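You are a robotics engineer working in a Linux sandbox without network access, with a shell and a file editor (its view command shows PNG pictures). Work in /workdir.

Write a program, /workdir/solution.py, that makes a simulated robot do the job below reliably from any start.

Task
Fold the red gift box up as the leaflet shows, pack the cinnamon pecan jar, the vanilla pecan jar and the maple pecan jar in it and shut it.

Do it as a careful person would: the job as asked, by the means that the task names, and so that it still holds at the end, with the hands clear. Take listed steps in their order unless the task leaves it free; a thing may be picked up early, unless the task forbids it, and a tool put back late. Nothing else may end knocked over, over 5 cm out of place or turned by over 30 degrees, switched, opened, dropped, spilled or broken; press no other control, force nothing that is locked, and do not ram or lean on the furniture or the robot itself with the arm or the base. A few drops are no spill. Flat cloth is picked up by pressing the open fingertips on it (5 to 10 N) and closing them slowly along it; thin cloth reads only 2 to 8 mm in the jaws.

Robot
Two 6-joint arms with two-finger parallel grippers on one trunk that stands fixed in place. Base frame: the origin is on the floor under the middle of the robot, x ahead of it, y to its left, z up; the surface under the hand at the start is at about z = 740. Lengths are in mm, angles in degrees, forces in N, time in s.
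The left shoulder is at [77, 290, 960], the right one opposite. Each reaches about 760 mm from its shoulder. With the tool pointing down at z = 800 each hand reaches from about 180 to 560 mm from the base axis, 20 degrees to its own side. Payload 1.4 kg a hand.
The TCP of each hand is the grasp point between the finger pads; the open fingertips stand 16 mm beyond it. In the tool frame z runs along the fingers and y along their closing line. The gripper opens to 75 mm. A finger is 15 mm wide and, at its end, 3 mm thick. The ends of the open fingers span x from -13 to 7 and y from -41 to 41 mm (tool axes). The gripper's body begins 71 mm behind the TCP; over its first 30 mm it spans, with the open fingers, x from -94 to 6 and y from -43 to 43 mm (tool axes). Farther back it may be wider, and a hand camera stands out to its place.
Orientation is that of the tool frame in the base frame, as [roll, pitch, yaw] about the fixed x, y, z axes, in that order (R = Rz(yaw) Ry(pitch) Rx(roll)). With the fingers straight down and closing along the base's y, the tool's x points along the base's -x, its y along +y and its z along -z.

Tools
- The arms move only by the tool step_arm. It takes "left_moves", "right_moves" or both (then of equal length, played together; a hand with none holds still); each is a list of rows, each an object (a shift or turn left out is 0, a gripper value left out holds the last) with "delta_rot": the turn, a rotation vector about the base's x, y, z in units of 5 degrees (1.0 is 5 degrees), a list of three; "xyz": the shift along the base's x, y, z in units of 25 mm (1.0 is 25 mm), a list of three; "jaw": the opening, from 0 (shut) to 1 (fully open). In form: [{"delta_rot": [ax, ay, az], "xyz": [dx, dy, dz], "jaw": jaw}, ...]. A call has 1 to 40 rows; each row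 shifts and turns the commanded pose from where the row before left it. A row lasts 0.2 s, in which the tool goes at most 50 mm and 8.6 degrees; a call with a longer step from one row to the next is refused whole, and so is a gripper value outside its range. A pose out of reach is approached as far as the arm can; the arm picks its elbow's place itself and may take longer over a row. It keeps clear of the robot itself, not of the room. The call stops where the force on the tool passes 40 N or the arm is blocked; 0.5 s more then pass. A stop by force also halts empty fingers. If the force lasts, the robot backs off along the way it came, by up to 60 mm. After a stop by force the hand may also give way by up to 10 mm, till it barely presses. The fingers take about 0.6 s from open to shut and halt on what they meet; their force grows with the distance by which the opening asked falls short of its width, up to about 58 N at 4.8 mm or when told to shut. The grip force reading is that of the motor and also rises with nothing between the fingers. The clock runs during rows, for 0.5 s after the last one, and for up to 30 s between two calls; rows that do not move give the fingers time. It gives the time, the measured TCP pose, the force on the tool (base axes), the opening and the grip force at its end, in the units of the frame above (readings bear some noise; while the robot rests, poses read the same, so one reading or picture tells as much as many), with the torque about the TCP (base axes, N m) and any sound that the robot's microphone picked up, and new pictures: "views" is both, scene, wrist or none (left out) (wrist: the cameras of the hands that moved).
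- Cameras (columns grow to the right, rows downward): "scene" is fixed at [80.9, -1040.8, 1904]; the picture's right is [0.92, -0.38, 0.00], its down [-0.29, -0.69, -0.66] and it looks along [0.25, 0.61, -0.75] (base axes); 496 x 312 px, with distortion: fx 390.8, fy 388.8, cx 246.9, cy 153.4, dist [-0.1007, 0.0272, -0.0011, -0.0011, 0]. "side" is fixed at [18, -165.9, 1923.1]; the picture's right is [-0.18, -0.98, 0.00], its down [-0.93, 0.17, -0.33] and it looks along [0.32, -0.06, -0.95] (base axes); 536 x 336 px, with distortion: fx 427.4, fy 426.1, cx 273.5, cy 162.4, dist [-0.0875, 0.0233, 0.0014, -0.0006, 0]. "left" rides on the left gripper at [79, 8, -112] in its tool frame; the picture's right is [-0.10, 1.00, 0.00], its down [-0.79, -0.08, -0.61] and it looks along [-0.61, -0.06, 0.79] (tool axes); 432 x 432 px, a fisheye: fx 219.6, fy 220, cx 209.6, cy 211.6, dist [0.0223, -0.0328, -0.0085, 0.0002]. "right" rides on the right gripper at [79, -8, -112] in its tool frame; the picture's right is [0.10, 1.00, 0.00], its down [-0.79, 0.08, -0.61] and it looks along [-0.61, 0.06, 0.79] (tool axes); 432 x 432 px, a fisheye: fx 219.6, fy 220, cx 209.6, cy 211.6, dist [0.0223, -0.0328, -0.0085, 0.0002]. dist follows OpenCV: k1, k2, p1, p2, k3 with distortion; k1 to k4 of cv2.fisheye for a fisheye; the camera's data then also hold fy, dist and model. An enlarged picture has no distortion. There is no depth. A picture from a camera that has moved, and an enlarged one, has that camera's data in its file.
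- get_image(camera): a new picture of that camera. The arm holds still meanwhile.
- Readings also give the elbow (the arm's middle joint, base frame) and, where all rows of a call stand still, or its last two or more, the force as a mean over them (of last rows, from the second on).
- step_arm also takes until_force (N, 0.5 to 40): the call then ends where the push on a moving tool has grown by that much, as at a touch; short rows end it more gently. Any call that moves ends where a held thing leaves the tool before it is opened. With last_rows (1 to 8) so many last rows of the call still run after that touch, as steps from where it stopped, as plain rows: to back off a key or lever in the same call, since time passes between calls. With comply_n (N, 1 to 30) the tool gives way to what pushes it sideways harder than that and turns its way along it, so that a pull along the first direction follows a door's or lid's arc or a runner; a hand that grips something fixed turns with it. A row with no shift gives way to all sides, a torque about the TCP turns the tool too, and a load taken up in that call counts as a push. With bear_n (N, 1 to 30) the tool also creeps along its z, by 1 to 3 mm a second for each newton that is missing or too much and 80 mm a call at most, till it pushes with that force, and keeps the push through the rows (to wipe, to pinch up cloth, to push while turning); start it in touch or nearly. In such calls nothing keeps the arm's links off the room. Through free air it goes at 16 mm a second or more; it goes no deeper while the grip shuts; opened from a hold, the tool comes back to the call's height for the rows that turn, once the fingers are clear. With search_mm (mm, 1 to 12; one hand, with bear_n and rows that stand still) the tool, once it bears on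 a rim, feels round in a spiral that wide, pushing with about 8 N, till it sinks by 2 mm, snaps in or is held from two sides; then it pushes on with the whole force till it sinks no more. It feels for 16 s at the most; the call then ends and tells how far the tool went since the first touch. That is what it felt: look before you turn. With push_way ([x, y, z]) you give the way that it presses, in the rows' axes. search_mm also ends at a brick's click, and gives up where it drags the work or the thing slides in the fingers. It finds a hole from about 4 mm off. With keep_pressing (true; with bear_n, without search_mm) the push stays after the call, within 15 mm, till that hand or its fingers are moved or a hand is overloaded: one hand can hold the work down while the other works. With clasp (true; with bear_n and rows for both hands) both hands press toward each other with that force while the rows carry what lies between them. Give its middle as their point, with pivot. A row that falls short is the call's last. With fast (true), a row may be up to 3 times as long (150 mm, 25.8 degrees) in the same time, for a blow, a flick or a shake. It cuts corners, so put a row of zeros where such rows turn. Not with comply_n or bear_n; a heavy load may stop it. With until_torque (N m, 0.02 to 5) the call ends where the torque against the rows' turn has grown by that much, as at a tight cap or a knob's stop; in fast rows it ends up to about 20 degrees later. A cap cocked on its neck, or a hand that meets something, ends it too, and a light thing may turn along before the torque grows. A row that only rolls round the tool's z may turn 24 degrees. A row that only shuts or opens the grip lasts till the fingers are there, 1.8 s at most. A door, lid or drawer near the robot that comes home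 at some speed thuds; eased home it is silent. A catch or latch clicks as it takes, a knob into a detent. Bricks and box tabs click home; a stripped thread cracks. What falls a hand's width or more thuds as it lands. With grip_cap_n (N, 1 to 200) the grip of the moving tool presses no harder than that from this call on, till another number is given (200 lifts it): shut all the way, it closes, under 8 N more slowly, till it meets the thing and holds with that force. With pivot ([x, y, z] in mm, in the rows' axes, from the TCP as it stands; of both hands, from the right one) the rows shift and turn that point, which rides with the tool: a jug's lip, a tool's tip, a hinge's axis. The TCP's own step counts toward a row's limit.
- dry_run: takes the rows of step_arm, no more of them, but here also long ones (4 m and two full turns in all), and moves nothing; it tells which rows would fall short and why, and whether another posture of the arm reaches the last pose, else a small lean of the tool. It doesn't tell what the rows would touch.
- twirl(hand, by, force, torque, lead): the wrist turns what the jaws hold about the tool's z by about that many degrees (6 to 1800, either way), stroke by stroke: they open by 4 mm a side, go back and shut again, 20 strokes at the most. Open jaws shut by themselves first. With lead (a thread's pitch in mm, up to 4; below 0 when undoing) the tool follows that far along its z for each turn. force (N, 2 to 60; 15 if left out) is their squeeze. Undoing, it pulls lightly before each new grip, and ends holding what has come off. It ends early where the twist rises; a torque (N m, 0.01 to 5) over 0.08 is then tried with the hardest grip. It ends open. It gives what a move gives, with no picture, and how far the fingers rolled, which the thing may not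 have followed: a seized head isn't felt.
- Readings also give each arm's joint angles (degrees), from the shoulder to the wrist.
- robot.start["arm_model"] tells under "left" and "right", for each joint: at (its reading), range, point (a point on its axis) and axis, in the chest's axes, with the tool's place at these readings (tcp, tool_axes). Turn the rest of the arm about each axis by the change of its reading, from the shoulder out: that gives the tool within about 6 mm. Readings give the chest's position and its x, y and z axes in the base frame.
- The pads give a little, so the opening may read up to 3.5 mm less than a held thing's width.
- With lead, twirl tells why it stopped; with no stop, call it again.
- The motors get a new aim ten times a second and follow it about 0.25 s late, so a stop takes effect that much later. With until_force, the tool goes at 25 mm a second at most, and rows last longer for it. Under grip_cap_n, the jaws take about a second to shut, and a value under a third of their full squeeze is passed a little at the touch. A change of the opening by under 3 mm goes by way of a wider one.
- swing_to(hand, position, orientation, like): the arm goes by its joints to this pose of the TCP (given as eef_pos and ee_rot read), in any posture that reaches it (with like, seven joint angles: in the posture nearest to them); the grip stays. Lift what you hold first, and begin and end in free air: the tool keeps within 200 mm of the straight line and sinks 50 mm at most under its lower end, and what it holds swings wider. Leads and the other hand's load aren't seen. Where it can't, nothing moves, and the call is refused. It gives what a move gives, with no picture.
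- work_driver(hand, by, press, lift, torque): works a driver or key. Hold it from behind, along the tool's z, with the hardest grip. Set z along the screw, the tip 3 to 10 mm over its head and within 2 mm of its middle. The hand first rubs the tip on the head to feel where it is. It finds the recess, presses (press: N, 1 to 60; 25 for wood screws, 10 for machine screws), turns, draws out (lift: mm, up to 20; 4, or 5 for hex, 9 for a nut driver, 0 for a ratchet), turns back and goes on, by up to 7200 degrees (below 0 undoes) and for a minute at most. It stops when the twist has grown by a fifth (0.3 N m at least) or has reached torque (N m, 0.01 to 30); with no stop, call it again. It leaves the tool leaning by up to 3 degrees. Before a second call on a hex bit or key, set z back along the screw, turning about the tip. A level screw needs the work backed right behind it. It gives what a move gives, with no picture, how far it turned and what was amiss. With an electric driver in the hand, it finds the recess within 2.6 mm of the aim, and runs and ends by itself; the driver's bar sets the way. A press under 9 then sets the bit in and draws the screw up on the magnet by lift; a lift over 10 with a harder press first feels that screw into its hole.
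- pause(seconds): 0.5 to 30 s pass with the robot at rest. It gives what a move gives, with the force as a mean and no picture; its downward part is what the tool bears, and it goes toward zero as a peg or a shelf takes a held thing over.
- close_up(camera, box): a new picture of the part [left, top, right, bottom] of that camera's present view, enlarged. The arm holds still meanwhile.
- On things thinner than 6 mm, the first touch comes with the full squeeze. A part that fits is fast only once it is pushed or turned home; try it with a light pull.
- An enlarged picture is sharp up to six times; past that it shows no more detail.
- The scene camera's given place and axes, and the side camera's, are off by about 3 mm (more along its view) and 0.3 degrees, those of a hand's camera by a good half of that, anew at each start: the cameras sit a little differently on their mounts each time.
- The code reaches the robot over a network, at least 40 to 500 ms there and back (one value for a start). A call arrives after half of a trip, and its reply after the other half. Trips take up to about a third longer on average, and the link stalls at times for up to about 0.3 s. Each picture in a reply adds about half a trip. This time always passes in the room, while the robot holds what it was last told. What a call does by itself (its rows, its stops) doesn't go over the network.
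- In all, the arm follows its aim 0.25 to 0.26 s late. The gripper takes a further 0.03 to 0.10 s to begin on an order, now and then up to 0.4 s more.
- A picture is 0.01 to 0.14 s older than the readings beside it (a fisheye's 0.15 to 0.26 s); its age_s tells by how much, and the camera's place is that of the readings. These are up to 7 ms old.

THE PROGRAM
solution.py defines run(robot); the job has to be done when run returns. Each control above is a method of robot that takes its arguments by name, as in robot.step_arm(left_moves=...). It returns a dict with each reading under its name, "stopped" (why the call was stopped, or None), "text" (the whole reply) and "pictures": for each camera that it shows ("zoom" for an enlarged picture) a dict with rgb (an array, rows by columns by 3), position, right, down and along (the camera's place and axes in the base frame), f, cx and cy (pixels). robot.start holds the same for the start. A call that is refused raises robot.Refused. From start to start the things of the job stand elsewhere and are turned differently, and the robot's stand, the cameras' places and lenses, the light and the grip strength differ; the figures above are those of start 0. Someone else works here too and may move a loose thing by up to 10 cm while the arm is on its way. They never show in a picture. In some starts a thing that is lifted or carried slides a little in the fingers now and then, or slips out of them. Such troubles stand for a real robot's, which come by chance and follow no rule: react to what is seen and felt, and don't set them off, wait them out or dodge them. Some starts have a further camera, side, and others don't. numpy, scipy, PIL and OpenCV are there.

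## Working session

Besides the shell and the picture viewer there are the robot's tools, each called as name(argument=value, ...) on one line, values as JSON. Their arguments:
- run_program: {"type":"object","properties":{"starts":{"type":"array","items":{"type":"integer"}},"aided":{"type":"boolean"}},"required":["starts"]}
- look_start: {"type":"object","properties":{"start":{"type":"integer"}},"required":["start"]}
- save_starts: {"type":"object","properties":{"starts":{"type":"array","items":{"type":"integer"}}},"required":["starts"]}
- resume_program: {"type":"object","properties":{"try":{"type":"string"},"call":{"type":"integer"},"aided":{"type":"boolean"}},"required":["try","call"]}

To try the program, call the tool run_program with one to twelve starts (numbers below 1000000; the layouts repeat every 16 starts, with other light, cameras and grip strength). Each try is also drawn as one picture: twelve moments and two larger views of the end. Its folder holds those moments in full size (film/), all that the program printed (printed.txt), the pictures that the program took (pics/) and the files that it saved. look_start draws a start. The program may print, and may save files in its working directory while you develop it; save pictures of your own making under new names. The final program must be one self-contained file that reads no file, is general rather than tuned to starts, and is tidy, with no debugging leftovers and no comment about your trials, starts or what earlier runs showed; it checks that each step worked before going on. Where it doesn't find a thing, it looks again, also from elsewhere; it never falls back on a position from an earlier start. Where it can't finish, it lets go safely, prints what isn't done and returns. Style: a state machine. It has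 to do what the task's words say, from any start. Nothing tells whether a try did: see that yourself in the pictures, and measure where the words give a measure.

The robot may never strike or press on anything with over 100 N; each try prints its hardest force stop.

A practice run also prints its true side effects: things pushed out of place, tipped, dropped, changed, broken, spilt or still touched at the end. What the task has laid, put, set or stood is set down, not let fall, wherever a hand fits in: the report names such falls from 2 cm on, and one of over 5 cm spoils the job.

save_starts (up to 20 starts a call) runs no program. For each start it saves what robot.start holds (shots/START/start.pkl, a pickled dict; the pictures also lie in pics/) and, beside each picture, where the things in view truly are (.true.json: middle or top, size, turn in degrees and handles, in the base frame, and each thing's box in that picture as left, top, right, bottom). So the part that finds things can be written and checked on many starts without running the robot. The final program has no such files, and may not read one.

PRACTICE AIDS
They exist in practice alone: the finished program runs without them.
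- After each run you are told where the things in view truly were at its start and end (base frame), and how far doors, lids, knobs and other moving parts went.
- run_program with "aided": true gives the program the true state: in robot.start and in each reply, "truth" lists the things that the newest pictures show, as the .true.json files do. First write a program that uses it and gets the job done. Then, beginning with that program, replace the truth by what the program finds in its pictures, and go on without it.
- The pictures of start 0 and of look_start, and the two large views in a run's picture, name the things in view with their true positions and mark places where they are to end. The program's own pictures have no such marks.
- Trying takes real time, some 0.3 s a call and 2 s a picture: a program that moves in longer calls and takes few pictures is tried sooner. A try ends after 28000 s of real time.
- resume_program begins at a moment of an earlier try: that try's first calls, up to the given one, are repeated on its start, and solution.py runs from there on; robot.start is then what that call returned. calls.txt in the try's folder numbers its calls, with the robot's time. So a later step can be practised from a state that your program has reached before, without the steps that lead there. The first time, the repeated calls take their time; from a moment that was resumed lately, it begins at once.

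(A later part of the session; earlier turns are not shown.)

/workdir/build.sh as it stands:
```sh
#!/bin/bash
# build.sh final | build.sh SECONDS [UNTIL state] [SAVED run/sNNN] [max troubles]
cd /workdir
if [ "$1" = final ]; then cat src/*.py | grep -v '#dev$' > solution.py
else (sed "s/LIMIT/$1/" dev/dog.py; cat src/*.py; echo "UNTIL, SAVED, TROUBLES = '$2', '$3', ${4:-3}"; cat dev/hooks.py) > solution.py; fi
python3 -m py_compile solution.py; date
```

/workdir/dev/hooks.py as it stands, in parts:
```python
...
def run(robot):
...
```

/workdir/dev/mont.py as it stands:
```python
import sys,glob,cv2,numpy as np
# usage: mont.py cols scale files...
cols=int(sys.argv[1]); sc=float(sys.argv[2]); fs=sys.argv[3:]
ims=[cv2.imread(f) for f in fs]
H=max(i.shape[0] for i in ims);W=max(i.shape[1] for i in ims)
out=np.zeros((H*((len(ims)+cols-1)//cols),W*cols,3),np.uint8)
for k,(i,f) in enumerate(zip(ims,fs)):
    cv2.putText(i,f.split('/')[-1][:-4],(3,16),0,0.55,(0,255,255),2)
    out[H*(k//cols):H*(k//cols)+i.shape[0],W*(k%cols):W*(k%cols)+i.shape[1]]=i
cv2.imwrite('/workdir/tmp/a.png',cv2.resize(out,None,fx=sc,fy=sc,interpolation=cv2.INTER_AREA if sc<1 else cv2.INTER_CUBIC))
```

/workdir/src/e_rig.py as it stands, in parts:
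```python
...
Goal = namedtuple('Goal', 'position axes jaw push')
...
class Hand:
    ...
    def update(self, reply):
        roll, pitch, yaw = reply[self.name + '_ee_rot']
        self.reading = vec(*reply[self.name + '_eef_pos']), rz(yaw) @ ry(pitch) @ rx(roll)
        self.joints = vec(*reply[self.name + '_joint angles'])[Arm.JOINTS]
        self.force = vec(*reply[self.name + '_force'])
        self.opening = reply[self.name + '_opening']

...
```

```bash
cd /workdir; cat src/g_jars.py src/h_lid.py
```

```text
# ---------------------------------------------------------------- handling the jars

GRASP_HEIGHT, PACK_LEAN = 27, 28
SLOTS = (-56, 0, 56)
Grasp = namedtuple('Grasp', 'hand place lean')


def jar_goal(grasp, height, jaw):
    return goal(grasp.place, grasp.hand, height * UP, 0, grasp.lean, 0, jaw, ZERO)


def plan_grasp(hand, spot, lean, table, others):
    """The heading from which the hand best takes or sets down a jar at that spot, or None."""
    options, joints = [], hand.arm.home
    for heading in range(10, -111, -10):
        grasp = Grasp(hand, Place(*spot, hand.side * heading), lean)
        misses, slack = [], []
        for height in (105, GRASP_HEIGHT):
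            joints, miss = hand.arm.inverse(*jar_goal(grasp, height, 75)[:2], joints)
            misses.append(miss)
            slack.append(np.abs(hand.arm.range - joints[:, None]).min())
        target = jar_goal(grasp, GRASP_HEIGHT, 75)
        camera = target.position + target.axes @ vec(104, 0, -140)
        if max(misses) < 1 and min(slack) > 5 and camera[0] > 185:
            fingers = grasp.place.world([(x, y, 0) for x in (-20, 15) for y in (-45, 45)])[:, :2]
            bearing = np.degrees(np.arctan2(*(spot - hand.arm.points[0, :2])[::-1]))
            room = min(table.clearance(fingers, others).min(), 25)
            options.append((room + 0.3 * min(*slack, 25) - 0.08 * abs(heading + 20 - hand.side * bearing), grasp))
    return max(options, key=lambda option: option[0])[1] if options else None


def in_the_way(spots, poses):
    """Which jar spots the sliding blank, the folding hands or the standing lid would need."""
    work = Place(*poses[-1])
    swept = np.concatenate([Place(*pose).world(BLANK_EDGE)[:, :2] for pose in [*poses[::2], poses[-1]]])
    brushed = np.array([np.linalg.norm(swept - spot, axis=1).min() < JAR_RADIUS + 20 for spot in spots])
    x, y = np.transpose(spots)
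    beside = (x > EAR_X - 100) & (x < EAR_X + 125) & (abs(y - work.y) < 350)
    return brushed | beside | (abs(y) < 225) | (abs(y - work.y) < 200)


def plan_parking(hand, spot, table, others, poses):
    """How to take a jar and where to put it so that it is out of the way and can be packed from there."""
    spots = table.spots[::5, ::5][table.inland[::5, ::5] > JAR_RADIUS + 20]
    spots = spots[(hand.side * spots[:, 1] > 0) & (table.clearance(spots, others) > JAR_RADIUS + 35)]
    for margin in ((0, 0), (-12, 0), (12, 0), (0, -12 * hand.side)):
        spots = spots[~in_the_way(spots + margin, poses)]
    reach = np.linalg.norm(spots - hand.arm.points[0, :2], axis=1)
    costs = (np.linalg.norm(spots - spot, axis=1) + 3 * np.maximum(abs(reach - 400) - 130, 0)
             + 4 * np.maximum(95 - table.clearance(spots, others), 0))
    for lean in (PACK_LEAN, 14, 0, 38):
        take = plan_grasp(hand, spot, lean, table, others)
        for target in spots[np.argsort(costs)][:12] if take else ():
            put = plan_grasp(hand, target, lean, table, others)
            if put and plan_grasp(hand, target, PACK_LEAN, table, others):
                return take, put
    raise Trouble('there is no room to put a jar aside')


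def check_jar(hand):
    tell([hand], 'jar')  #dev
    if hand.opening < 36:
        raise Trouble('the jar is not in the fingers')


def gate(box, hand, jaw):
    """The point beside the box by which a hand passes the standing lid."""
    return goal(box, hand, (-20, 255, 105), PACK_LEAN, 0, -90, jaw, ZERO)


def take_jar(rig, jar, grasp):
    """Looks for the jar from just above it, and takes it."""
    hand = grasp.hand
    rig.travel({hand: jar_goal(grasp, 85, 75)}, 90)
    rig.settle([hand])
    spot = grasp.place.pose[:2]
    view = rig.view(hand)
    lids = [lid for lid in find_lids(view, spot - 60, spot + 60, cell=1.0) if np.linalg.norm(lid.spot - spot) < 20]
    seen_jar(rig, jar, view, spot, lids)  #dev
    if not lids:
        raise Trouble(f'the {jar} jar is not where it was')
    grasp = grasp._replace(place=Place(*max(lids, key=lambda lid: lid.score).spot, grasp.place.yaw))
    rig.go({hand: [jar_goal(grasp, 75, 75), jar_goal(grasp, GRASP_HEIGHT, 75)]}, step=20)
    rig.settle([hand])
    rig.go({hand: [jar_goal(grasp, GRASP_HEIGHT, 0)]}, grip_cap_n=30)
    check_jar(hand)
    return grasp


def carry_jar(rig, hand, path):
    for target in path:
        rig.go({hand: [target]})
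        check_jar(hand)


def set_jar_down(rig, hand, target, lift):
    rig.go({hand: [target]}, step=12)
    check_jar(hand)
    rig.shift([hand], jaw=58, grip_cap_n=200)
    rig.shift([hand], lift * UP, step=20)


def park_jar(rig, jar, take, put, table, others):
    take = take_jar(rig, jar, take)
    free_way = table.clearance(np.linspace(take.place.pose[:2], put.place.pose[:2], 20), others).min() > 55
    height = GRASP_HEIGHT + (16 if free_way else 58)
    carry_jar(rig, take.hand, [jar_goal(take, height, 0), jar_goal(put, height, 0)])
    rig.settle([take.hand])
    set_jar_down(rig, take.hand, jar_goal(put, GRASP_HEIGHT - 2, 0), 70)


def pack_jar(rig, jar, grasp, slot):
    box, hand = rig.box, grasp.hand

    def over_slot(height):
        return goal(rig.box, hand, (2, hand.side * slot, height), PACK_LEAN, 0, -90, 0, ZERO)

    rig.go({hand: [gate(box, hand, 75)]})
    grasp = take_jar(rig, jar, grasp)
    carry_jar(rig, hand, [jar_goal(grasp, 90, 0), gate(box, hand, 0), over_slot(105)])
    rig.aim([hand])
    set_jar_down(rig, hand, over_slot(GRASP_HEIGHT + 1), 82)


# ---------------------------------------------------------------- the lid

def crease_wings(rig, place):
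    """Clamps both wings of the standing lid, bends them in and takes the box to the place by them."""
    box = rig.box
    leaning = 98 - box['back']

    def grip(hand, wing, lid, jaw=0, withdrawn=0, at=place):
        name = 'wing' + hand.tag
        lean = frames({'back': box['back'], 'lid': max(lid, leaning * (1 - wing / 90)), name: wing})[name][0]
        tilt = np.interp(wing, (60, 95), (36, 30))
        axes = at.axes @ lean @ ry(90) @ rx(-tilt * hand.side) @ rz(-90 * hand.side) @ DOWN
        point = panel_point(name, (196, 133 * hand.side, 0), back=box['back'], lid=lid, **{name: wing})
        return Goal(at.world(point) - (16 + withdrawn) * axes[:, 2], axes, jaw, ZERO)

    start = {hand: box['wing' + hand.tag] for hand in rig.hands}
    rig.approach({hand: grip(hand, start[hand], box['lid'], 40, 30, box) for hand in rig.hands}, 150)
    rig.go({hand: [grip(hand, start[hand], lid, jaw, 0, box)
                   for lid, jaw in ((box['lid'], 40), (box['lid'], 20), (box['lid'], 12), (leaning, 12), (leaning, 0))]
            for hand in rig.hands}, grip_cap_n=200)
    check_grip(rig.hands, 'wings')
    rig.go({hand: [grip(hand, wing, np.interp(wing, (0, 50), (leaning, 7)))
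                   for wing in [*np.linspace(start[hand], 100, 13), 80, 60]]
            + [grip(hand, 56, 4, 30)] * 3 + [grip(hand, 56, 4, 30, 35)] for hand in rig.hands})
    rig.box = box.moved(place.pose)


def squeeze_wings(rig):
    """Pushes the open fingers over the wings' creases and squeezes the wings flat against the lid."""
    box = rig.box

    def fork(hand, y, jaw, gap, force=0):
        point = panel_point('lid', (188, y, -HALF_CARD - gap), back=box['back'], lid=box['lid'])
        return goal(box, hand, point, 57, 0, -90, jaw, (0, max(jaw, 12) / 2, 16), vec(0, -force, 0))

    def play(*steps, **options):
        rig.go({hand: [fork(hand, *step) for step in steps] for hand in rig.hands}, **options)

    play((165, 36, 9), (145, 36, 9))
    rig.aim(rig.hands)
    play((115, 36, 9), (92, 42, 7, 4), (70, 40, 0, 4), step=10)
    play((65, 30, 0, 2), (62, 20, 0, 1), *[(62, 8, 0)] * 3)
    tell(rig, 'squeezed')  #dev
    play((64, 25, 0), (75, 40, 2), (100, 44, 5), (160, 44, 5))


def crease_flap(rig, top=110):
    """Bends the tuck flap over with the left hand while the right one holds the box."""
    hand, holder = rig.left, rig.right
    take_walls(rig, [holder])
    box = rig.box
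    back, lid, rest = box['back'], box['lid'], rest_angle(top)
    first = max(104 - back - lid, box['flap'])

    def grip(lid, flap, jaw=0, withdrawn=0, aside=0, load=0):
        lean = frames({'back': back, 'lid': lid, 'flap': max(flap, first)})['flap'][0]
        axes = box.axes @ lean @ ry(90) @ rx(-np.interp(flap, (20, 70), (30, 18))) @ rz(-90) @ DOWN
        point = panel_point('flap', (270, 40 + aside, 0), back=back, lid=lid, flap=flap)
        cos, sin = cos_sin(back + lid)
        return Goal(box.world(point) - (16 + withdrawn) * axes[:, 2], axes, jaw, load * box.axes @ vec(sin, 0, -cos))

    rig.go({hand: [grip(lid, box['flap'], 44, 35, 100), grip(lid, box['flap'], 44, 35)]})
    rig.aim([hand])
    rig.go({hand: [grip(lid, box['flap'], 44), grip(lid, box['flap'], 20), grip(lid, first, 10), grip(lid, first)]},
           grip_cap_n=200)
    check_grip([hand], 'tuck flap')
    laid_back = 170 - back - top
    rig.go({hand: [grip(np.interp(flap, (first, 60, top), (lid, 0, laid_back)), flap, load=flap / 60)
                   for flap in np.linspace(first, top, 12)]})
    tell(rig, 'flap top', hand)  #dev
    returning = zip(np.linspace(laid_back, 14, 6), np.interp(range(6), (0, 4), (top, rest + 3)))
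    rig.go({hand: [grip(*angles) for angles in returning] + [grip(8, rest, 30)] * 3
            + [grip(8, rest, 30, 35), grip(8, rest - 30, 30, 45, 130)]})
    leave_walls(rig, [holder])


def step_aside(rig, hand):
    rig.go({hand: [goal(Place(BOX_X, 0, 0), hand, (-60, 330, 200), 15, 0, -70)]})


def lid_spot(box, lid):
    return panel_point('lid', (188, 0, -HALF_CARD), back=box['back'], lid=lid)


def press_lid(rig, hand, start):
    """Presses the lid home with the rear one of the open fingers."""
    box = rig.box

    def press(lid, force):
        return goal(box, hand, lid_spot(box, lid), 10, 5, -90, 75, (0, 37.5, 16), -force * UP)

    rig.go({hand: [press(start, 2)] * 2})
    tell(rig, 'flap free', hand)  #dev
    rig.go({hand: [press(lid, 4) for lid in arc(start, 180 - box['back'], step=5)]})
    tell(rig, 'pressed', hand)  #dev
    rig.shift([hand], 160 * UP, push=ZERO)


def tuck(rig, hand, bend):
    """Pushes the open fingers over the flap's crease till it has that bend, and lowers it into the box."""
    box = rig.box
    back, lid, flap = box['back'], box['lid'], box['flap']

    def fork(lid, flap, gap=0):
        proud = HALF_CARD + gap + 3 * (lid + flap < 90)
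        front = panel_point('flap', (275, 0, -proud), back=back, lid=lid, flap=flap)
        span = lid_spot(box, lid) - front
        jaw = min(np.linalg.norm(span), 54)
        lean = max(np.degrees(np.arctan2(span[2], span[0])), np.interp(flap, (0, 70), (18, 4)))
        cos, sin = cos_sin(180 - back - lid - flap)
        load = crease_moment(175, flap) / 50 * np.interp(flap, (80, 100), (1, 0))
        return goal(box, hand, front, np.interp(lid + flap, (80, 170), (28, 12)), lean, -90, jaw, (0, -jaw / 2, 16),
                    -load * vec(sin, 0, cos))

    ready = fork(lid, flap, 15)._replace(push=ZERO)
    rig.go({hand: [ready._replace(position=ready.position + offset)
                   for offset in (box.axes @ vec(-30, 190 * hand.side, 10), 12 * UP, ZERO)]})
    rig.aim([hand])
    rig.go({hand: [fork(*angles) for angles in np.linspace((lid, flap), (lid + 6, 95), 7)[1:]]})
    rig.go({hand: [fork(lid + 6, angle) for angle in (98, bend, bend)]})
    rig.settle([hand])
    tell(rig, 'forked', hand)  #dev
    entered = 160 - back
    rig.go({hand: [fork(angle, bend) for angle in arc(lid + 6, entered - 15, step=12)]})
    tell(rig, 'lowered', hand)  #dev
    rig.go({hand: [fork(angle, bend) for angle in arc(entered - 15, entered, step=5)]})
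    press_lid(rig, hand, entered)
```

```bash
cd /workdir; cat src/i_job.py
```

```text
# ---------------------------------------------------------------- the state machine

class Job:
    """Each state checks what the last look showed, does one thing, looks, and names the next state."""
    # state: (what is not done if it fails, how often it may run, the creases that it moves)
    STATES = {
        'find_blank': ('finding the box', 3, ()),
        'map_table': ('finding the jars', 3, ()),
        'clear_jars': ('putting the jars out of the way', 9, ()),
        'place_blank': ('bringing the blank to the work place', 9, ()),
        'front_wall': ('raising the front wall', 12, ('front', *both(front_ear=0))),
        'front_ears': ('folding the front ears in', 4, ('front', *both(front_ear=0))),
        'back_ears': ('folding the back ears in', 18, (*both(back_ear=0),)),
        'side_walls': ('raising the side walls', 10, (*both(outer=0, inner=0),)),
        'lock_sides': ('locking the side walls', 7, ('back', *both(outer=0, inner=0))),
        'pack_jars': ('packing the jars', 12, ()),
        'fold_wings': ('folding the lid wings in', 8, ('lid', *both(wing=0))),
        'shut_lid': ('shutting the lid', 9, ('lid', 'flap')),
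    }

    def __init__(self, robot):
        self.rig = Rig(robot)
        self.table = self.work = None
        self.jars, self.packed = {}, {}
        self.locked = []
        self.tucks = 0
        self.visits = Counter()

    def find_blank(self):
        """Finds the blank, and learns the hands' errors by looking at it from several postures."""
        rig = self.rig
        rig.go({hand: [goal(Place(0, 0, 0), hand, (340, 110 + 40 * self.visits['find_blank'], 190), jaw=75)]
                for hand in rig.hands})
        fixed, views = rig.fixed_views(), [rig.view(hand) for hand in rig.hands]
        box = search_box(fixed + views, Box(0, 0, 0))
        fit = fit_outline([align_view(view, box) for view in views] + fixed, box, spreads(box, 20),
                          [(15, 5)] * 2 + [(3, 0.3)] * len(fixed), (16, 12, 8, 5, 3, 3))
        if min(fit.hits[:2]) < 80:
            raise Trouble('the blank is not to be seen')
        for hand, *sighting in zip(rig.hands, views, fit.views, fit.covariances):
            hand.learn(*sighting)
        seen(rig, rig.hands, views, box, fit, [1, 1], 20, ())  #dev
        rig.box = fit.box
        middle = Place(0, rig.box.world((60, 0, 0))[1] / 2, 0)
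        for point, *attitude in (((330, 100, 80), 30, 0, -50), ((400, 130, 80), 10, 30, 20),
                                 ((280, 150, 80), -15, -15, -20), ((330, 140, 80), 0, 0, -80)):
            rig.go({hand: [goal(middle, hand, point, *attitude)] for hand in rig.hands})
            views = [rig.view(hand) for hand in rig.hands]
            if rig.measure(rig.hands, views, rig.box, 0, view_spread=(10, 3)) is None:
                raise Trouble('the blank is not where it was')
        return 'map_table'

    def survey(self):
        """Views of the whole table from above; the stands change from one survey to the next."""
        rig, views = self.rig, []
        self.visits['survey'] += 1
        shift = (0, 35, -35)[self.visits['survey'] % 3 - 1]
        for point, *attitude in (((370, 230 + shift, 215), 0, 18, 0), ((330, 400 + shift, 200), 0, 0, -20),
                                 ((430, 340 - shift, 200), 10, 15, -50)):
            rig.go({hand: [goal(Place(0, 0, 0), hand, point, *attitude, jaw=75)] for hand in rig.hands})
            views += [rig.view(hand) for hand in rig.hands]
        self.jars = {jar: spot for jar, spot in find_jars(views).items() if jar not in self.packed}
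        surveyed(self, views)  #dev
        return views

    def map_table(self):
        views = self.rig.watch() + self.survey()
        if len(self.jars) < len(JARS):
            return 'map_table'
        self.table = TableMap(views + self.rig.fixed_views(), self.rig.box, self.jars)
        self.work = choose_work_place(self.table)
        mapped(self)  #dev
        return 'clear_jars'

    def jar_setting(self, jar):
        """The hand on a jar's side, the jar's spot and those of the other jars on the table."""
        spot = self.jars[jar]
        others = [other for name, other in self.jars.items() if name != jar]
        return self.rig.left if spot[1] > 0 else self.rig.right, spot, others

    def put_aside(self, jar, poses):
        hand, spot, others = self.jar_setting(jar)
        take, put = plan_parking(hand, spot, self.table, others, poses)
        note('park', jar, take.place.pose, put.place.pose, take.lean)  #dev
        del self.jars[jar]
        park_jar(self.rig, jar, take, put, self.table, others)
        self.jars[jar] = put.place.pose[:2]
        step_aside(self.rig, hand)

    def clear_jars(self):
        if len(self.jars) < len(JARS):
            self.survey()
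            return 'clear_jars'
        poses = plan_slide(self.table, self.rig.box, self.work)
        for jar in JARS:
            hand, spot, others = self.jar_setting(jar)
            if in_the_way([spot], poses)[0] or not plan_grasp(hand, spot, PACK_LEAN, self.table, others):
                self.put_aside(jar, poses)
                return 'clear_jars'
        self.rig.watch()
        return 'place_blank'

    def place_blank(self):
        rig = self.rig
        if (np.abs(rig.box.pose - self.work.pose) < (12, 12, 4)).all():
            return 'front_wall'
        slide_blank(rig, plan_slide(self.table, rig.box, self.work))
        rig.watch()
        return 'place_blank'

    def make_room(self, hand):
        """Takes the other hand out of this one's way."""
        other = self.rig.other(hand)
        self.rig.travel({other: goal(self.rig.box, other, (0, 240, 110), 10)}, 110)

    def front_wall(self):
        rig, hinge = self.rig, front_hinge(self.rig)
        if hinge.angle > 72:
            return 'front_ears'
        if hinge.angle < 38:
            self.make_room(hinge.hand)
            if hinge.angle < 12:
                pry(rig, [hinge], 40)
            else:
                clamp(rig, [hinge], 40)
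                bend_up(rig, hinge, 108)
                rig.watch({'front': 52})
            return 'front_wall'
        rig.approach({rig.left: goal(rig.box, rig.left, (38, 62, 13), 20, 10)}, 90)
        rig.land([rig.left], 10, 27)
        push_over(rig, [Hinge(rig, rig.right, 'front', (-56.5, 40), (-1, 0), 65.2, 200, 20)], 165)
        rig.watch({'front': 82, **both(front_ear=-34)})
        return 'front_wall'

    def front_ears(self):
        if self.rig.box.least('front_ear') > 72:
            return 'back_ears'
        twist_front_ears(self.rig, Place(EAR_X, self.work.y, 0))
        self.rig.watch(both(front_ear=85))
        return 'front_ears'

    def back_ears(self):
        rig = self.rig
        if rig.box.least('back_ear') > 80:
            return 'side_walls'
        for hand in rig.hands:
            hinge = ear_hinge(rig, hand, 20)
            if hinge.angle < 40:
                self.make_room(hand)
                if hinge.angle < 12:
                    pry(rig, [ear_hinge(rig, hand, 10)], 90)
                else:
                    clamp(rig, [hinge], 40)
                    bend_up(rig, hinge, 118)
                    rig.watch({hinge.name: 60})
                return 'back_ears'
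        push_over(rig, [ear_hinge(rig, hand, 20) for hand in rig.hands], 172)
        rig.watch(both(back_ear=95))
        return 'back_ears'

    def side_walls(self):
        rig = self.rig
        hinges = [side_hinge(rig, hand) for hand in rig.hands if rig.box['outer' + hand.tag] < 20]
        if not hinges:
            return 'lock_sides'
        flat = [hinge for hinge in hinges if hinge.angle < 12]
        if flat:
            pry(rig, flat, 90)
        else:
            clamp(rig, hinges, 40)
            bend_sides(rig, hinges)
            rig.watch(both(outer=38, inner=22))
        return 'side_walls'

    def lock_sides(self):
        rig = self.rig
        if len(self.locked) == 2:
            return 'pack_jars'
        if self.locked:
            hand = rig.right
            take_walls(rig, [rig.left])
        else:
            hand = rig.left
            raise_back_wall(rig, Place(BOX_X, 0, 0))
            rig.glance([hand], {})
        clicked = roll_side(rig, hand)
        leave_walls(rig, rig.hands)
        if clicked:
            folds = {'outer': 90, 'top': 80, 'inner': 99, 'front_ear': 89.5, 'back_ear': 89.5}
            rig.box = rig.box.folded({'front': 87, **{name + hand.tag: angle for name, angle in folds.items()}})
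        loose = ['outerL', 'outerR'] + ['inner' + tag for tag in 'LR' if not rig.box['top' + tag]]
        rig.watch({'back': 83, **{name: rig.box[name] for name in loose}})
        if rig.box['outer' + hand.tag] > 80:
            self.locked.append(hand)
        return 'lock_sides'

    def centre_box(self):
        """Takes the standing box back to the middle if it has left it, and tells whether it had."""
        rig, middle = self.rig, Place(BOX_X, 0, 0)
        if (np.abs(rig.box.pose - middle.pose) < (18, 30, 7)).all():
            return False
        take_walls(rig, rig.hands)
        carry(rig, rig.hands, middle)
        leave_walls(rig, rig.hands)
        rig.watch()
        return True

    def jars_inside(self, views):
        """The jars that stand in the box, each with its place across it."""
        box = self.rig.box
        lids = [lid for view in views
                for lid in find_lids(view, box.pose[:2] - 130, box.pose[:2] + 130, JAR_HEIGHT + 3, 1.5)]
        places = {lid.jar: box.local((*lid.spot, TABLE)) for lid in sorted(lids, key=lambda lid: lid.score)}
        note('inside', places)  #dev
        return {jar: place[1] for jar, place in places.items() if abs(place[0]) < 38 and abs(place[1]) < 78}

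    def pack_jars(self):
        rig = self.rig
        waiting = [jar for jar in JARS if jar not in self.packed]
        if not waiting:
            return 'fold_wings'
        jar = waiting[0]
        if jar not in self.jars:
            self.survey()
        elif not self.centre_box():
            hand, spot, others = self.jar_setting(jar)
            grasp = plan_grasp(hand, spot, PACK_LEAN, self.table, others)
            step_aside(rig, rig.other(hand))
            if grasp:
                free = [slot for slot in SLOTS if all(abs(slot - taken) > 28 for taken in self.packed.values())]
                del self.jars[jar]
                pack_jar(rig, jar, grasp, min(free, key=lambda slot: hand.side * slot))
            else:
                self.put_aside(jar, [rig.box.pose])
        self.packed.update(self.jars_inside(rig.watch()))
        return 'pack_jars'

    def fold_wings(self):
        rig = self.rig
        if rig.box.least('wing') > 85:
            return 'shut_lid'
        if self.centre_box():
            return 'fold_wings'
        if rig.box.least('wing') < 38:
            crease_wings(rig, Place(BOX_X, 0, 0))
            rig.watch({'lid': 2, **both(wing=47)})
        else:
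            squeeze_wings(rig)
            rig.watch({'lid': 2, **both(wing=93)})
        return 'fold_wings'

    def shut_lid(self):
        rig, box = self.rig, self.rig.box
        slope = 180 - box['back'] - box['lid']
        if slope < 6 and box['flap'] > 70:
            return 'done'
        if slope < 22 and box['flap'] > 70:
            step_aside(rig, rig.right)
            press_lid(rig, rig.left, box['lid'] - 25)
            rig.watch({'lid': 96, 'flap': 82})
        elif self.centre_box():
            pass
        elif box['flap'] < 42:
            crease_flap(rig)
            rig.watch({'lid': 2, 'flap': 55})
        else:
            step_aside(rig, rig.right)
            self.tucks += 1
            tuck(rig, rig.left, 97 + 4 * self.tucks)
            rig.watch({'lid': 96, 'flap': 82})
        return 'shut_lid'

    def let_go(self):
        """Sets down a jar that a hand still holds, opens the fingers and draws the hands back."""
        rig = self.rig
        for hand in rig.hands:
            try:
                if hand.goal.jaw == 0 and hand.opening > 36:
                    rig.shift([hand], (TABLE + GRASP_HEIGHT - hand.goal.position[2]) * UP, step=8, until_force=12)
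            except Trouble:
                pass
            try:
                rig.shift([hand], jaw=min(hand.opening + 16, 75), push=ZERO, grip_cap_n=200)
                rig.shift([hand], 15 * UP - 35 * hand.goal.axes[:, 2], step=15)
            except Trouble:
                pass

    def recover(self, state):
        """After a trouble: lets go and looks at the box afresh."""
        self.let_go()
        if self.rig.box and state != 'find_blank':
            self.rig.watch({name: self.rig.box[name] for name in self.STATES[state][2]})

    def run(self, state='find_blank'):
        """Runs the states; gives the one that could not be finished, or 'done'."""
        troubled = False
        while state != 'done' and self.visits[state] < self.STATES[state][1]:
            enter(self, state, troubled)  #dev
            self.visits[state] += 1
            try:
                if troubled:
                    self.recover(state)
                state, troubled = getattr(self, state)(), False
            except (Trouble, self.rig.robot.Refused) as trouble:
                print(f'{self.STATES[state][0]}: {trouble}')
                troubled = True
        if troubled:
            self.let_go()
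        return state


def run(robot):
    state = Job(robot).run()
    if state != 'done':
        steps = [step for step, _, _ in Job.STATES.values()]
        print('Not done:', ', '.join(steps[list(Job.STATES).index(state):]))
```

run_program(starts=[9], aided=true)

```text
start 9: the program ran to its end; ended at 0 s after 0 calls; force stops 0; side effects: none; picture: runs/066_start9/film.png
truly, at the start (base frame, mm): red gift box middle [388.0, 30.0, 741.0], turned -82.0 degrees; cinnamon pecan jar middle [518.0, 240.0, 761.0], turned -59.0 degrees; red gift box inside top [392.0, 31.0, 743.0], turned -82.0 degrees; vanilla pecan jar middle [604.0, 217.0, 761.0], turned 11.0 degrees; maple pecan jar middle [361.0, -273.0, 761.0], turned -90.0 degrees; red gift box right front ear middle [319.0, -106.0, 741.0], turned to -0.0 degrees (shut 90.0, open 0.0); red gift box right outer wall middle [407.0, -104.0, 741.0], turned to -0.0 degrees (shut 90.0, open 0.0); red gift box front wall middle [300.0, 18.0, 741.0], turned to 0.0 degrees (shut 90.0, open 0.0); red gift box right wall top middle [412.0, -140.0, 741.0], turned to 0.0 degrees (shut 90.0, open 0.0); red gift box right inner wall middle [417.0, -175.0, 741.0], turned to 0.0 degrees (shut 90.0, open 0.0); red gift box right back ear middle [492.0, -81.0, 741.0], turned to 0.0 degrees (shut 90.0, open 0.0); large flame ring middle [355.0, 380.0, 749.0], turned -81.0 degrees; red gift box back wall middle [476.0, 43.0, 741.0], turned to -0.0 degrees (shut 90.0, open 0.0); red gift box left front ear middle [284.0, 142.0, 741.0], turned to -0.0 degrees (shut 90.0, open 0.0); red gift box left outer wall middle [369.0, 165.0, 741.0], turned to -0.0 degrees (shut 90.0, open 0.0); red gift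 box right lid wing middle [579.0, -60.0, 741.0], turned to 0.0 degrees (shut 90.0, open 0.0)
truly, at the end (base frame, mm): red gift box middle [388.0, 30.0, 741.0], turned -82.0 degrees; cinnamon pecan jar middle [518.0, 240.0, 761.0], turned -59.0 degrees; red gift box inside top [392.0, 31.0, 743.0], turned -82.0 degrees; vanilla pecan jar middle [604.0, 217.0, 761.0], turned 11.0 degrees; maple pecan jar middle [361.0, -273.0, 761.0], turned -90.0 degrees; red gift box right front ear middle [319.0, -106.0, 741.0], turned to -0.0 degrees (shut 90.0, open 0.0); red gift box right outer wall middle [407.0, -104.0, 741.0], turned to -0.0 degrees (shut 90.0, open 0.0); red gift box front wall middle [300.0, 18.0, 741.0], turned to 0.0 degrees (shut 90.0, open 0.0); red gift box right wall top middle [412.0, -140.0, 741.0], turned to 0.0 degrees (shut 90.0, open 0.0); red gift box right inner wall middle [417.0, -175.0, 741.0], turned to 0.0 degrees (shut 90.0, open 0.0); red gift box right back ear middle [492.0, -81.0, 741.0], turned to 0.0 degrees (shut 90.0, open 0.0); large flame ring middle [355.0, 380.0, 749.0], turned -81.0 degrees; red gift box back wall middle [476.0, 43.0, 741.0], turned to -0.0 degrees (shut 90.0, open 0.0); red gift box left front ear middle [284.0, 142.0, 741.0], turned to -0.0 degrees (shut 90.0, open 0.0); red gift box left outer wall middle [369.0, 165.0, 741.0], turned to -0.0 degrees (shut 90.0, open 0.0); red gift box right lid wing middle [579.0, -60.0, 741.0], turned to 0.0 degrees (shut 90.0, open 0.0)
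truly, parts that move: red gift box right front ear turns from 90 (shut) to 0 (open) degrees: -0 at the start, -0 to -0 on the way, -0 at the end; red gift box right outer wall turns from 90 (shut) to 0 (open) degrees: -0 at the start, -0 to -0 on the way, -0 at the end; red gift box front wall turns from 90 (shut) to 0 (open) degrees: 0 at the start, 0 to 0 on the way, 0 at the end; red gift box right wall top turns from 90 (shut) to 0 (open) degrees: 0 at the start, 0 to 0 on the way, 0 at the end; red gift box right inner wall turns from 90 (shut) to 0 (open) degrees: 0 at the start, 0 to 0 on the way, 0 at the end; red gift box right back ear turns from 90 (shut) to 0 (open) degrees: 0 at the start, 0 to 0 on the way, 0 at the end; red gift box back wall turns from 90 (shut) to 0 (open) degrees: -0 at the start, -0 to -0 on the way, -0 at the end; red gift box left front ear turns from 90 (shut) to 0 (open) degrees: -0 at the start, -0 to -0 on the way, -0 at the end
```

```bash
cd /workdir; d=$(ls -d runs/* | tail -1); cat $d/log.txt; ls $d | head -80 | tr '\n' ' '
```

```text
# 0 find_blank t=0 real=0
  Traceback (most recent call last):
  File "solution.py", line 1801, in run
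    state = job.run(state)
  File "solution.py", line 1704, in run
    enter(self, state, troubled)  #dev
    ~~~~~^^^^^^^^^^^^^^^^^^^^^^^
  File "solution.py", line 1787, in enter
    job.rig.robot = None; pickle.dump((job, state, troubled, G.spy.n), open('s%d.pkl' % G.spy.n, 'wb')); job.rig.robot = G.spy
                          ~~~~~~~~~~~^^^^^^^^^^^^^^^^^^^^^^^^^^^^^^^^^^^^^^^^^^^^^^^^^^^^^^^^^^^^^^^^^^
_pickle.PicklingError: Can't pickle <class '<run_path>.Goal'>: import of module '<run_path>' failed

# END crashed t=0 real=0 cpu=0
film film.png log.txt pics printed.txt s0.pkl solution.py 
```

```bash
cd /workdir; python3 - <<'E'
s=open('dev/hooks.py').read()
s=s.replace("def run(robot):\n","def run(robot):\n    import sys, types; _m = types.ModuleType(Goal.__module__); _m.__dict__.update(globals()); sys.modules.setdefault(Goal.__module__, _m)\n")
open('dev/hooks.py','w').write(s)
E
cat dev/dog.py; ./build.sh 1500 front_ears
cat > last.sh <<'E'
#!/bin/bash
cd /workdir; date; n=$(ls runs | tail -1 | cut -c1-3)
for d in runs/${n}_start${1:-*}; do echo "=== $d"; cat $d/log.txt | cut -c1-${2:-190}; done
E
chmod +x last.sh
```

```text
import threading as _th, os as _os
def _bark():
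    open('WATCHDOG', 'w').write('fired'); _os._exit(3)
_dog = _th.Timer(LIMIT, _bark); _dog.daemon = True; _dog.start()
import sys as _sys
__name__ = 'sol'
class _Mod:
    def __getattr__(s, k):
        try: return globals()[k]
        except KeyError: raise AttributeError(k)
_sys.modules['sol'] = _Mod()
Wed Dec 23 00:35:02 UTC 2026
```

run_program(starts=[9], aided=true)

```text
start 9: the program ran to its end; ended at 266 s after 176 calls; force stops 3, the hardest at 44 N; side effects: none; picture: runs/067_start9/film.png
truly, at the start (base frame, mm): red gift box middle [388.0, 30.0, 741.0], turned -82.0 degrees; cinnamon pecan jar middle [518.0, 240.0, 761.0], turned -59.0 degrees; red gift box inside top [392.0, 31.0, 743.0], turned -82.0 degrees; vanilla pecan jar middle [604.0, 217.0, 761.0], turned 11.0 degrees; maple pecan jar middle [361.0, -273.0, 761.0], turned -90.0 degrees; red gift box right front ear middle [319.0, -106.0, 741.0], turned to -0.0 degrees (shut 90.0, open 0.0); red gift box right outer wall middle [407.0, -104.0, 741.0], turned to -0.0 degrees (shut 90.0, open 0.0); red gift box front wall middle [300.0, 18.0, 741.0], turned to 0.0 degrees (shut 90.0, open 0.0); red gift box right wall top middle [412.0, -140.0, 741.0], turned to 0.0 degrees (shut 90.0, open 0.0); red gift box right inner wall middle [417.0, -175.0, 741.0], turned to 0.0 degrees (shut 90.0, open 0.0); red gift box right back ear middle [492.0, -81.0, 741.0], turned to 0.0 degrees (shut 90.0, open 0.0); large flame ring middle [355.0, 380.0, 749.0], turned -81.0 degrees; red gift box back wall middle [476.0, 43.0, 741.0], turned to -0.0 degrees (shut 90.0, open 0.0); red gift box left front ear middle [284.0, 142.0, 741.0], turned to -0.0 degrees (shut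 90.0, open 0.0); red gift box left outer wall middle [369.0, 165.0, 741.0], turned to -0.0 degrees (shut 90.0, open 0.0); red gift box right lid wing middle [579.0, -60.0, 741.0], turned to 0.0 degrees (shut 90.0, open 0.0)
truly, at the end (base frame, mm): red gift box middle [432.0, 6.0, 742.0], turned -81.0 degrees; cinnamon pecan jar middle [518.0, 240.0, 761.0], turned -59.0 degrees; red gift box inside top [435.0, 6.0, 743.0], turned -81.0 degrees; vanilla pecan jar middle [586.0, 345.0, 761.0], turned 22.0 degrees; maple pecan jar middle [362.0, -350.0, 761.0], turned -100.0 degrees; red gift box right front ear middle [386.0, -127.0, 772.0], turned to -17.9 degrees (shut 90.0, open 0.0); red gift box left front ear middle [348.0, 118.0, 772.0], turned to -17.9 degrees (shut 90.0, open 0.0); red gift box right wall top middle [458.0, -164.0, 742.0], turned to -0.1 degrees (shut 90.0, open 0.0); red gift box right outer wall middle [453.0, -129.0, 742.0], turned to 0.1 degrees (shut 90.0, open 0.0); red gift box right inner wall middle [464.0, -199.0, 742.0], turned to -0.1 degrees (shut 90.0, open 0.0); red gift box left outer wall middle [410.0, 140.0, 742.0], turned to 0.0 degrees (shut 90.0, open 0.0); red gift box front wall middle [374.0, -3.0, 774.0], turned to 87.3 degrees (shut 90.0, open 0.0); red gift box left wall top middle [405.0, 176.0, 742.0], turned to -0.0 degrees (shut 90.0, open 0.0); red gift box left inner wall middle [399.0, 210.0, 742.0], turned to -0.0 degrees (shut 90.0, open 0.0); red gift box left back ear middle [499.0, 143.0, 742.0], turned to 0.1 degrees (shut 90.0, open 0.0); red gift box right back ear middle [537.0, -104.0, 742.0], turned to 0.4 degrees (shut 90.0, open 0.0)
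truly, parts that move: red gift box right front ear turns from 90 (shut) to 0 (open) degrees: -0 at the start, -37.4 to -0 on the way, -17.9 at the end; red gift box right outer wall turns from 90 (shut) to 0 (open) degrees: -0 at the start, -0 to 0.7 on the way, 0.1 at the end; red gift box front wall turns from 90 (shut) to 0 (open) degrees: 0 at the start, 0 to 150.3 on the way, 87.3 at the end; red gift box right wall top turns from 90 (shut) to 0 (open) degrees: 0 at the start, -0.1 to 0 on the way, -0.1 at the end; red gift box right inner wall turns from 90 (shut) to 0 (open) degrees: 0 at the start, -0.1 to 0 on the way, -0.1 at the end; red gift box right back ear turns from 90 (shut) to 0 (open) degrees: 0 at the start, 0 to 0.4 on the way, 0.4 at the end; red gift box back wall turns from 90 (shut) to 0 (open) degrees: -0 at the start, -0.1 to 0.1 on the way, 0 at the end; red gift box left front ear turns from 90 (shut) to 0 (open) degrees: -0 at the start, -37.4 to 0.2 on the way, -17.9 at the end
```

```bash
cd /workdir; ./last.sh
```

```text
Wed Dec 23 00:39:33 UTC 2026
=== runs/067_start9
# 0 find_blank t=0 real=0
  4 look 388,24,8 err 0,-6,0 L305/0.95(0,-10,0) R302/0.97(0,-11,1) 
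  7 aim  err 0,-6,0 L280/0.99(-1,1,1) R277/0.99(2,-4,-1) 
  10 aim  err 0,-6,0 L208/0.98(2,0,-1) R225/0.94(0,2,-1) 
  13 aim  err 0,-6,0 L230/0.97(1,0,-2) R223/0.88(1,-1,0) 
  16 aim  err 0,-6,0 L265/0.97(-3,1,0) R225/0.99(-1,-2,0) 
# 16 map_table t=19 real=19
  19 look 388,24,8 err 0,-6,0 L347/0.97(0,-2,1) R348/0.98(-1,2,1) 
  28 jars maple 359,-287 (361,-273,761) cinnamon 515,236 (518,240,761) vanilla 599,214 (604,217,761)
  work [400.   5.   0.] front 100.0
# 29 clear_jars t=33 real=34
  park vanilla [598.6 214.1 -30. ] [580. 340. -20.] 28
  32 vanilla at 599,214 true 604,217,761 seen vanilla 600,211 0.06
  36 jar | L 242,153,15 e 0,1,2 F -1,0,-1 o46.9
  37 jar | L 240,153,27 e -2,1,-2 F 0,0,-2 o46.9
  38 jar | L 237,286,28 e -3,3,-1 F 5,0,-2 o46.9
  41 jar | L 241,283,15 e 1,-1,4 F 0,0,0 o46.9
# 44 clear_jars t=57 real=49
  park maple [ 359.1 -286.9   20. ] [ 360. -360.   10.] 28
  46 maple at 359,-287 true 361,-273,761 seen maple 359,-282 0.49
  48 jar | R -63,-297,12 e 0,0,-1 F 0,1,0 o47.0
  49 jar | R -64,-297,26 e -1,0,-3 F -1,0,-3 o47.0
  50 jar | R -72,-377,30 e 0,-1,2 F -2,1,-1 o47.0
  54 jar | R -72,-376,12 e 0,0,1 F -2,2,11 o47.1
# 57 clear_jars t=76 real=63
  60 look 388,24,8 err 0,-6,0 L350/0.97(-1,0,0) R349/0.97(0,0,0) 
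# 60 place_blank t=79 real=66
  63 aim  err 0,-6,0 L169/0.98(2,1,2) R157/0.97(0,0,0) 
   > 68 stopped in row 5 (left hand): the force on the tool passed its limit at 40 N (the readings are from after the stop); the commanded pose is now the measured one
  !! bringing the blank to the work place: stopped in row 5 (left hand): the force on the tool passed its limit at 40 N (the readings are from after the stop); the commanded pose is now the 
# 68 place_blank t=92 real=77
  71 trouble | L 32,75,7 e 0,0,0 F 1,2,3 o0.0 | R 19,-85,6 e 0,0,0 F -2,0,2 o0.0
  78 look 391,19,7 err 1,-6,-1 L347/0.97(-1,-1,-1) R350/0.97(0,1,0) 
  81 aim  err 1,-6,-1 L171/0.98(2,2,1) R157/0.96(0,-1,0) 
  86 slid | L 43,65,4 e -5,4,1 F -1,7,18 o0.0 | R 19,-98,3 e 3,1,0 F 1,0,9 o0.0
  91 look 399,9,5 err 2,-6,0 L352/0.97(-1,-2,-1) R351/0.97(0,2,0) 
# 91 place_blank t=126 real=110
  94 aim  err 2,-6,0 L181/0.98(2,1,1) R154/0.96(2,-2,0) 
   > 98 stopped in row 15 (left hand): the force on the tool passed its limit at 40 N (the readings are from after the stop); the commanded pose is now the measured one
  !! bringing the blank to the work place: stopped in row 15 (left hand): the force on the tool passed its limit at 40 N (the readings are from after the stop); the commanded pose is now the
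# 98 place_blank t=139 real=120
  101 trouble | L 29,77,9 e 0,0,0 F 0,0,1 o0.2 | R 21,-81,6 e 0,0,0 F -2,-1,2 o0.1
  108 look 399,7,5 err 2,-6,0 L346/0.97(-1,-2,-1) R346/0.97(0,2,0) 
  111 aim  err 2,-6,0 L159/0.98(1,1,0) R154/0.96(1,-1,0) 
  116 slid | L 34,78,5 e -2,1,2 F -8,7,15 o0.0 | R 14,-87,3 e -1,-1,0 F 5,1,9 o0.0
  121 look 399,4,3 err 2,-6,0 L350/0.97(-1,-2,0) R351/0.97(0,2,0) 
# 121 place_blank t=172 real=148
# 121 front_wall t=172 real=148
  124 aim  err 2,-6,0 R119/0.99(2,-4,-3) 
  level [1.5]
  132 rocked | R -81,-40,13 e 5,0,-5 F -3,-2,20 o53.8
  135 rocked | R -85,-41,17 e -1,-1,-2 F -6,-1,15 o61.6
  138 rocked | R -86,-41,18 e -2,-1,-2 F -5,-3,12 o60.7
  141 look 398,3,3 err 2,-8,0 R112/0.99(2,0,0) front=15/15
# 141 front_wall t=209 real=183
  144 aim  err 2,-8,0 R170/0.99(1,-1,-2) 
  148 grip panel | R -83,-41,49 e 4,-1,3 F 0,0,0 o2.4
  149 bent | R -34,-41,57 e 6,-1,4 F 5,5,6 o2.2
  153 look 404,2,3 err 4,-8,0 L337/0.96(1,-1,0) R329/0.97(-1,1,4) front=51/51
# 153 front_wall t=230 real=204
  155 aim  err 4,-8,0 L159/0.97(2,2,-1) 
  163 aim  err 4,-8,0 R122/0.99(-1,1,-2) 
   > 166 stopped in row 16 (right hand): the force on the tool passed its limit at 44 N (the readings are from after the stop); the commanded pose is now the measured one
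  !! raising the front wall: stopped in row 16 (right hand): the force on the tool passed its limit at 44 N (the readings are from after the stop); the commanded pose is now the measured one
# 166 front_wall t=252 real=221
  169 trouble | L 39,59,5 e 1,-3,2 F 0,-1,3 o0.0 | R -16,-42,27 e 0,0,0 F -4,-2,12 o0.0
  176 look 436,-1,9 err 4,-7,0 L297/0.95(-1,-1,0) R367/0.96(0,1,2) front=87/87 feL=-18/-18 feR=0/-18
# 176 front_ears t=265 real=237
# END stopped t=265 real=237 cpu=8
```

```bash
cd /workdir; for s in 9 10 14; do grep -v '^ *>' runs/062_start$s/log.txt | cut -c1-170 | tail -8; done; grep -n "def drag" -A22 runs/062_start9/solution.py | cut -c1-200 | head -50; d=runs/067_start9; python3 dev/mont.py 3 1 $d/map.png $d/0032_jar.jpg $d/0046_jar.jpg $d/0176_lookL.jpg $d/0176_lookR.jpg $d/0169_trouble.jpg
```

```text
   drag | l -28,35,2 e 0,0,-1 F -2,10,17 o0 | r -31,-158,1 e -3,-3,-2 F 2,9,20 o0
# 38 drag t 48.1 box 386 -9 741 8 0 
VARIANT 16 0 0 0 moved 0.7333333333333333
   down | l -20,95,2 e 0,0,-1 F -2,2,9 o30 | r -20,-95,3 e 0,0,0 F -1,-2,10 o30
   drag | l -8,155,2 e 3,1,-1 F 1,-5,10 o30 | r -13,-36,4 e -1,-1,1 F -4,-6,8 o29
# 45 drag t 56.6 box 384 30 741 7 0 
VARIANT 8 0 0 30 moved 0.65
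wall 00:16:08
   drag | l -9,38,3 e -2,1,0 F -1,5,10 o0 | r -6,-157,2 e 1,-3,-1 F 0,5,8 o0
# 39 drag t 39.6 box 428 -18 741 -10 0 
VARIANT 8 30 20 0 moved 0.9166666666666666
   down | l -22,96,4 e -2,1,1 F 2,0,9 o0 | r -20,-96,4 e 0,-1,1 F -3,-2,4 o0
   drag | l -27,148,4 e 3,-6,1 F 4,-3,2 o0 | r -30,-45,4 e 0,-9,1 F -1,-7,8 o0
# 48 drag t 48.6 box 424 16 741 -9 0 
VARIANT 3 10 10 0 moved 0.5666666666666667
wall 00:15:58
   drag | l -4,147,5 e 5,-7,2 F -1,-2,6 o0 | r -3,-47,10 e 7,-11,7 F -1,-7,7 o0
# 38 drag t 54.2 box 423 37 741 10 0 
VARIANT 4 0 35 0 moved 0.5333333333333333
   down | l -17,94,2 e 3,-1,-1 F -3,2,11 o0 | r -19,-94,7 e 1,1,4 F 4,0,17 o0
   drag | l -29,41,4 e 2,5,1 F -4,6,6 o0 | r -28,-144,6 e 2,10,3 F 2,7,16 o0
# 45 drag t 64.8 box 419 3 741 10 0 
VARIANT 8 0 -10 0 moved 0.5666666666666667
wall 00:16:17
465:def drag(rig, target):
466-    box = rig.box; hands = list(rig.hands.values()); att = dict(out=10, back=10)
467-    rig.travel({h: goal(box, h, (20, 85, 13), **att) for h in hands}, 60); rig.land(hands, 10, 12)
468-    grips = {h: (box.local(h.aim[0]), box.R.T @ h.aim[1]) for h in hands}; a = V(box.x, box.y, box.yaw); paths = {h: [] for h in hands}
469-    for t in np.linspace(0, 1, 5):
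470-        b, ahead = Box(*(a + t * (target - a))), Box(*(a + (t + .01) * (target - a)))
471-        for h, (p, R) in grips.items(): paths[h].append((b.world(p), b.R @ R, 0, 5 * unit(ahead.world(p) - b.world(p)) - 12 * UP))
472-    rig.go(paths, step=15); tell(rig, 'dragged', box); rig.shift({h: 0 * UP for h in hands}, push=-12 * UP); rig.shift({h: 25 * UP for h in hands}, push=0 * UP, step=10)
473-
474-def twist_ears(rig, place, top):
475-    box = rig.box; L, R = hands = list(rig.hands.values()); start = {L: box.ang['fearL'], R: box.ang['fearR']}; wall = box.ang['front']
476-    def g(h, a, jaw, at=box, wall=wall, spin=None):
477-        c, s = cs(a); return goal(at, h, V(-56.5, 100, 1.5) + ry(wall - 90) @ V(36 * s, 36 * c, 38), back=90 - wall, spin=min(90 - a, 74), jaw=jaw)
478-    rig.travel({h: g(h, start[h], 60) for h in hands}, 85)
479-    rig.go({h: [g(h, a, jaw) for a, jaw in zip(np.linspace(start[h], max(start[h], 16), 6), (50, 40, 28, 16, 8, 0))] for h in hands})
480-    arc = lambda *a: [v for a0, a1 in zip(a, a[1:]) for v in np.linspace(a0, a1, 6)[1:]]
481-    rig.go({h: [g(h, a, 0) for a in arc(max(start[h], 16), 72)] + [g(h, 72, 0, place)] for h in hands})
482-    box.x, box.y, box.yaw = place.x, place.y, place.yaw
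483-    rig.go({L: [g(L, a, 0, place) for a in arc(72, 115, top)]}); snap(rig, 'topL', expect=dict(fearL=top, fearR=85))
484-    rig.go({L: [g(L, a, 0, place) for a in arc(top, 115, 76)]}); rig.go({R: [g(R, a, 0, place) for a in arc(72, 115, top)]}); snap(rig, 'topR', expect=dict(fearL=85, fearR=top))
485-    rig.go({R: [g(R, a, 0, place) for a in arc(top, 120, 85)]})
486-    rig.go({h: [g(h, 85, 40, place)] * 3 for h in hands}); rig.shift({h: 50 * UP for h in hands}); snap(rig, 'ears', expect=dict(fearL=88, fearR=88))
487-
```

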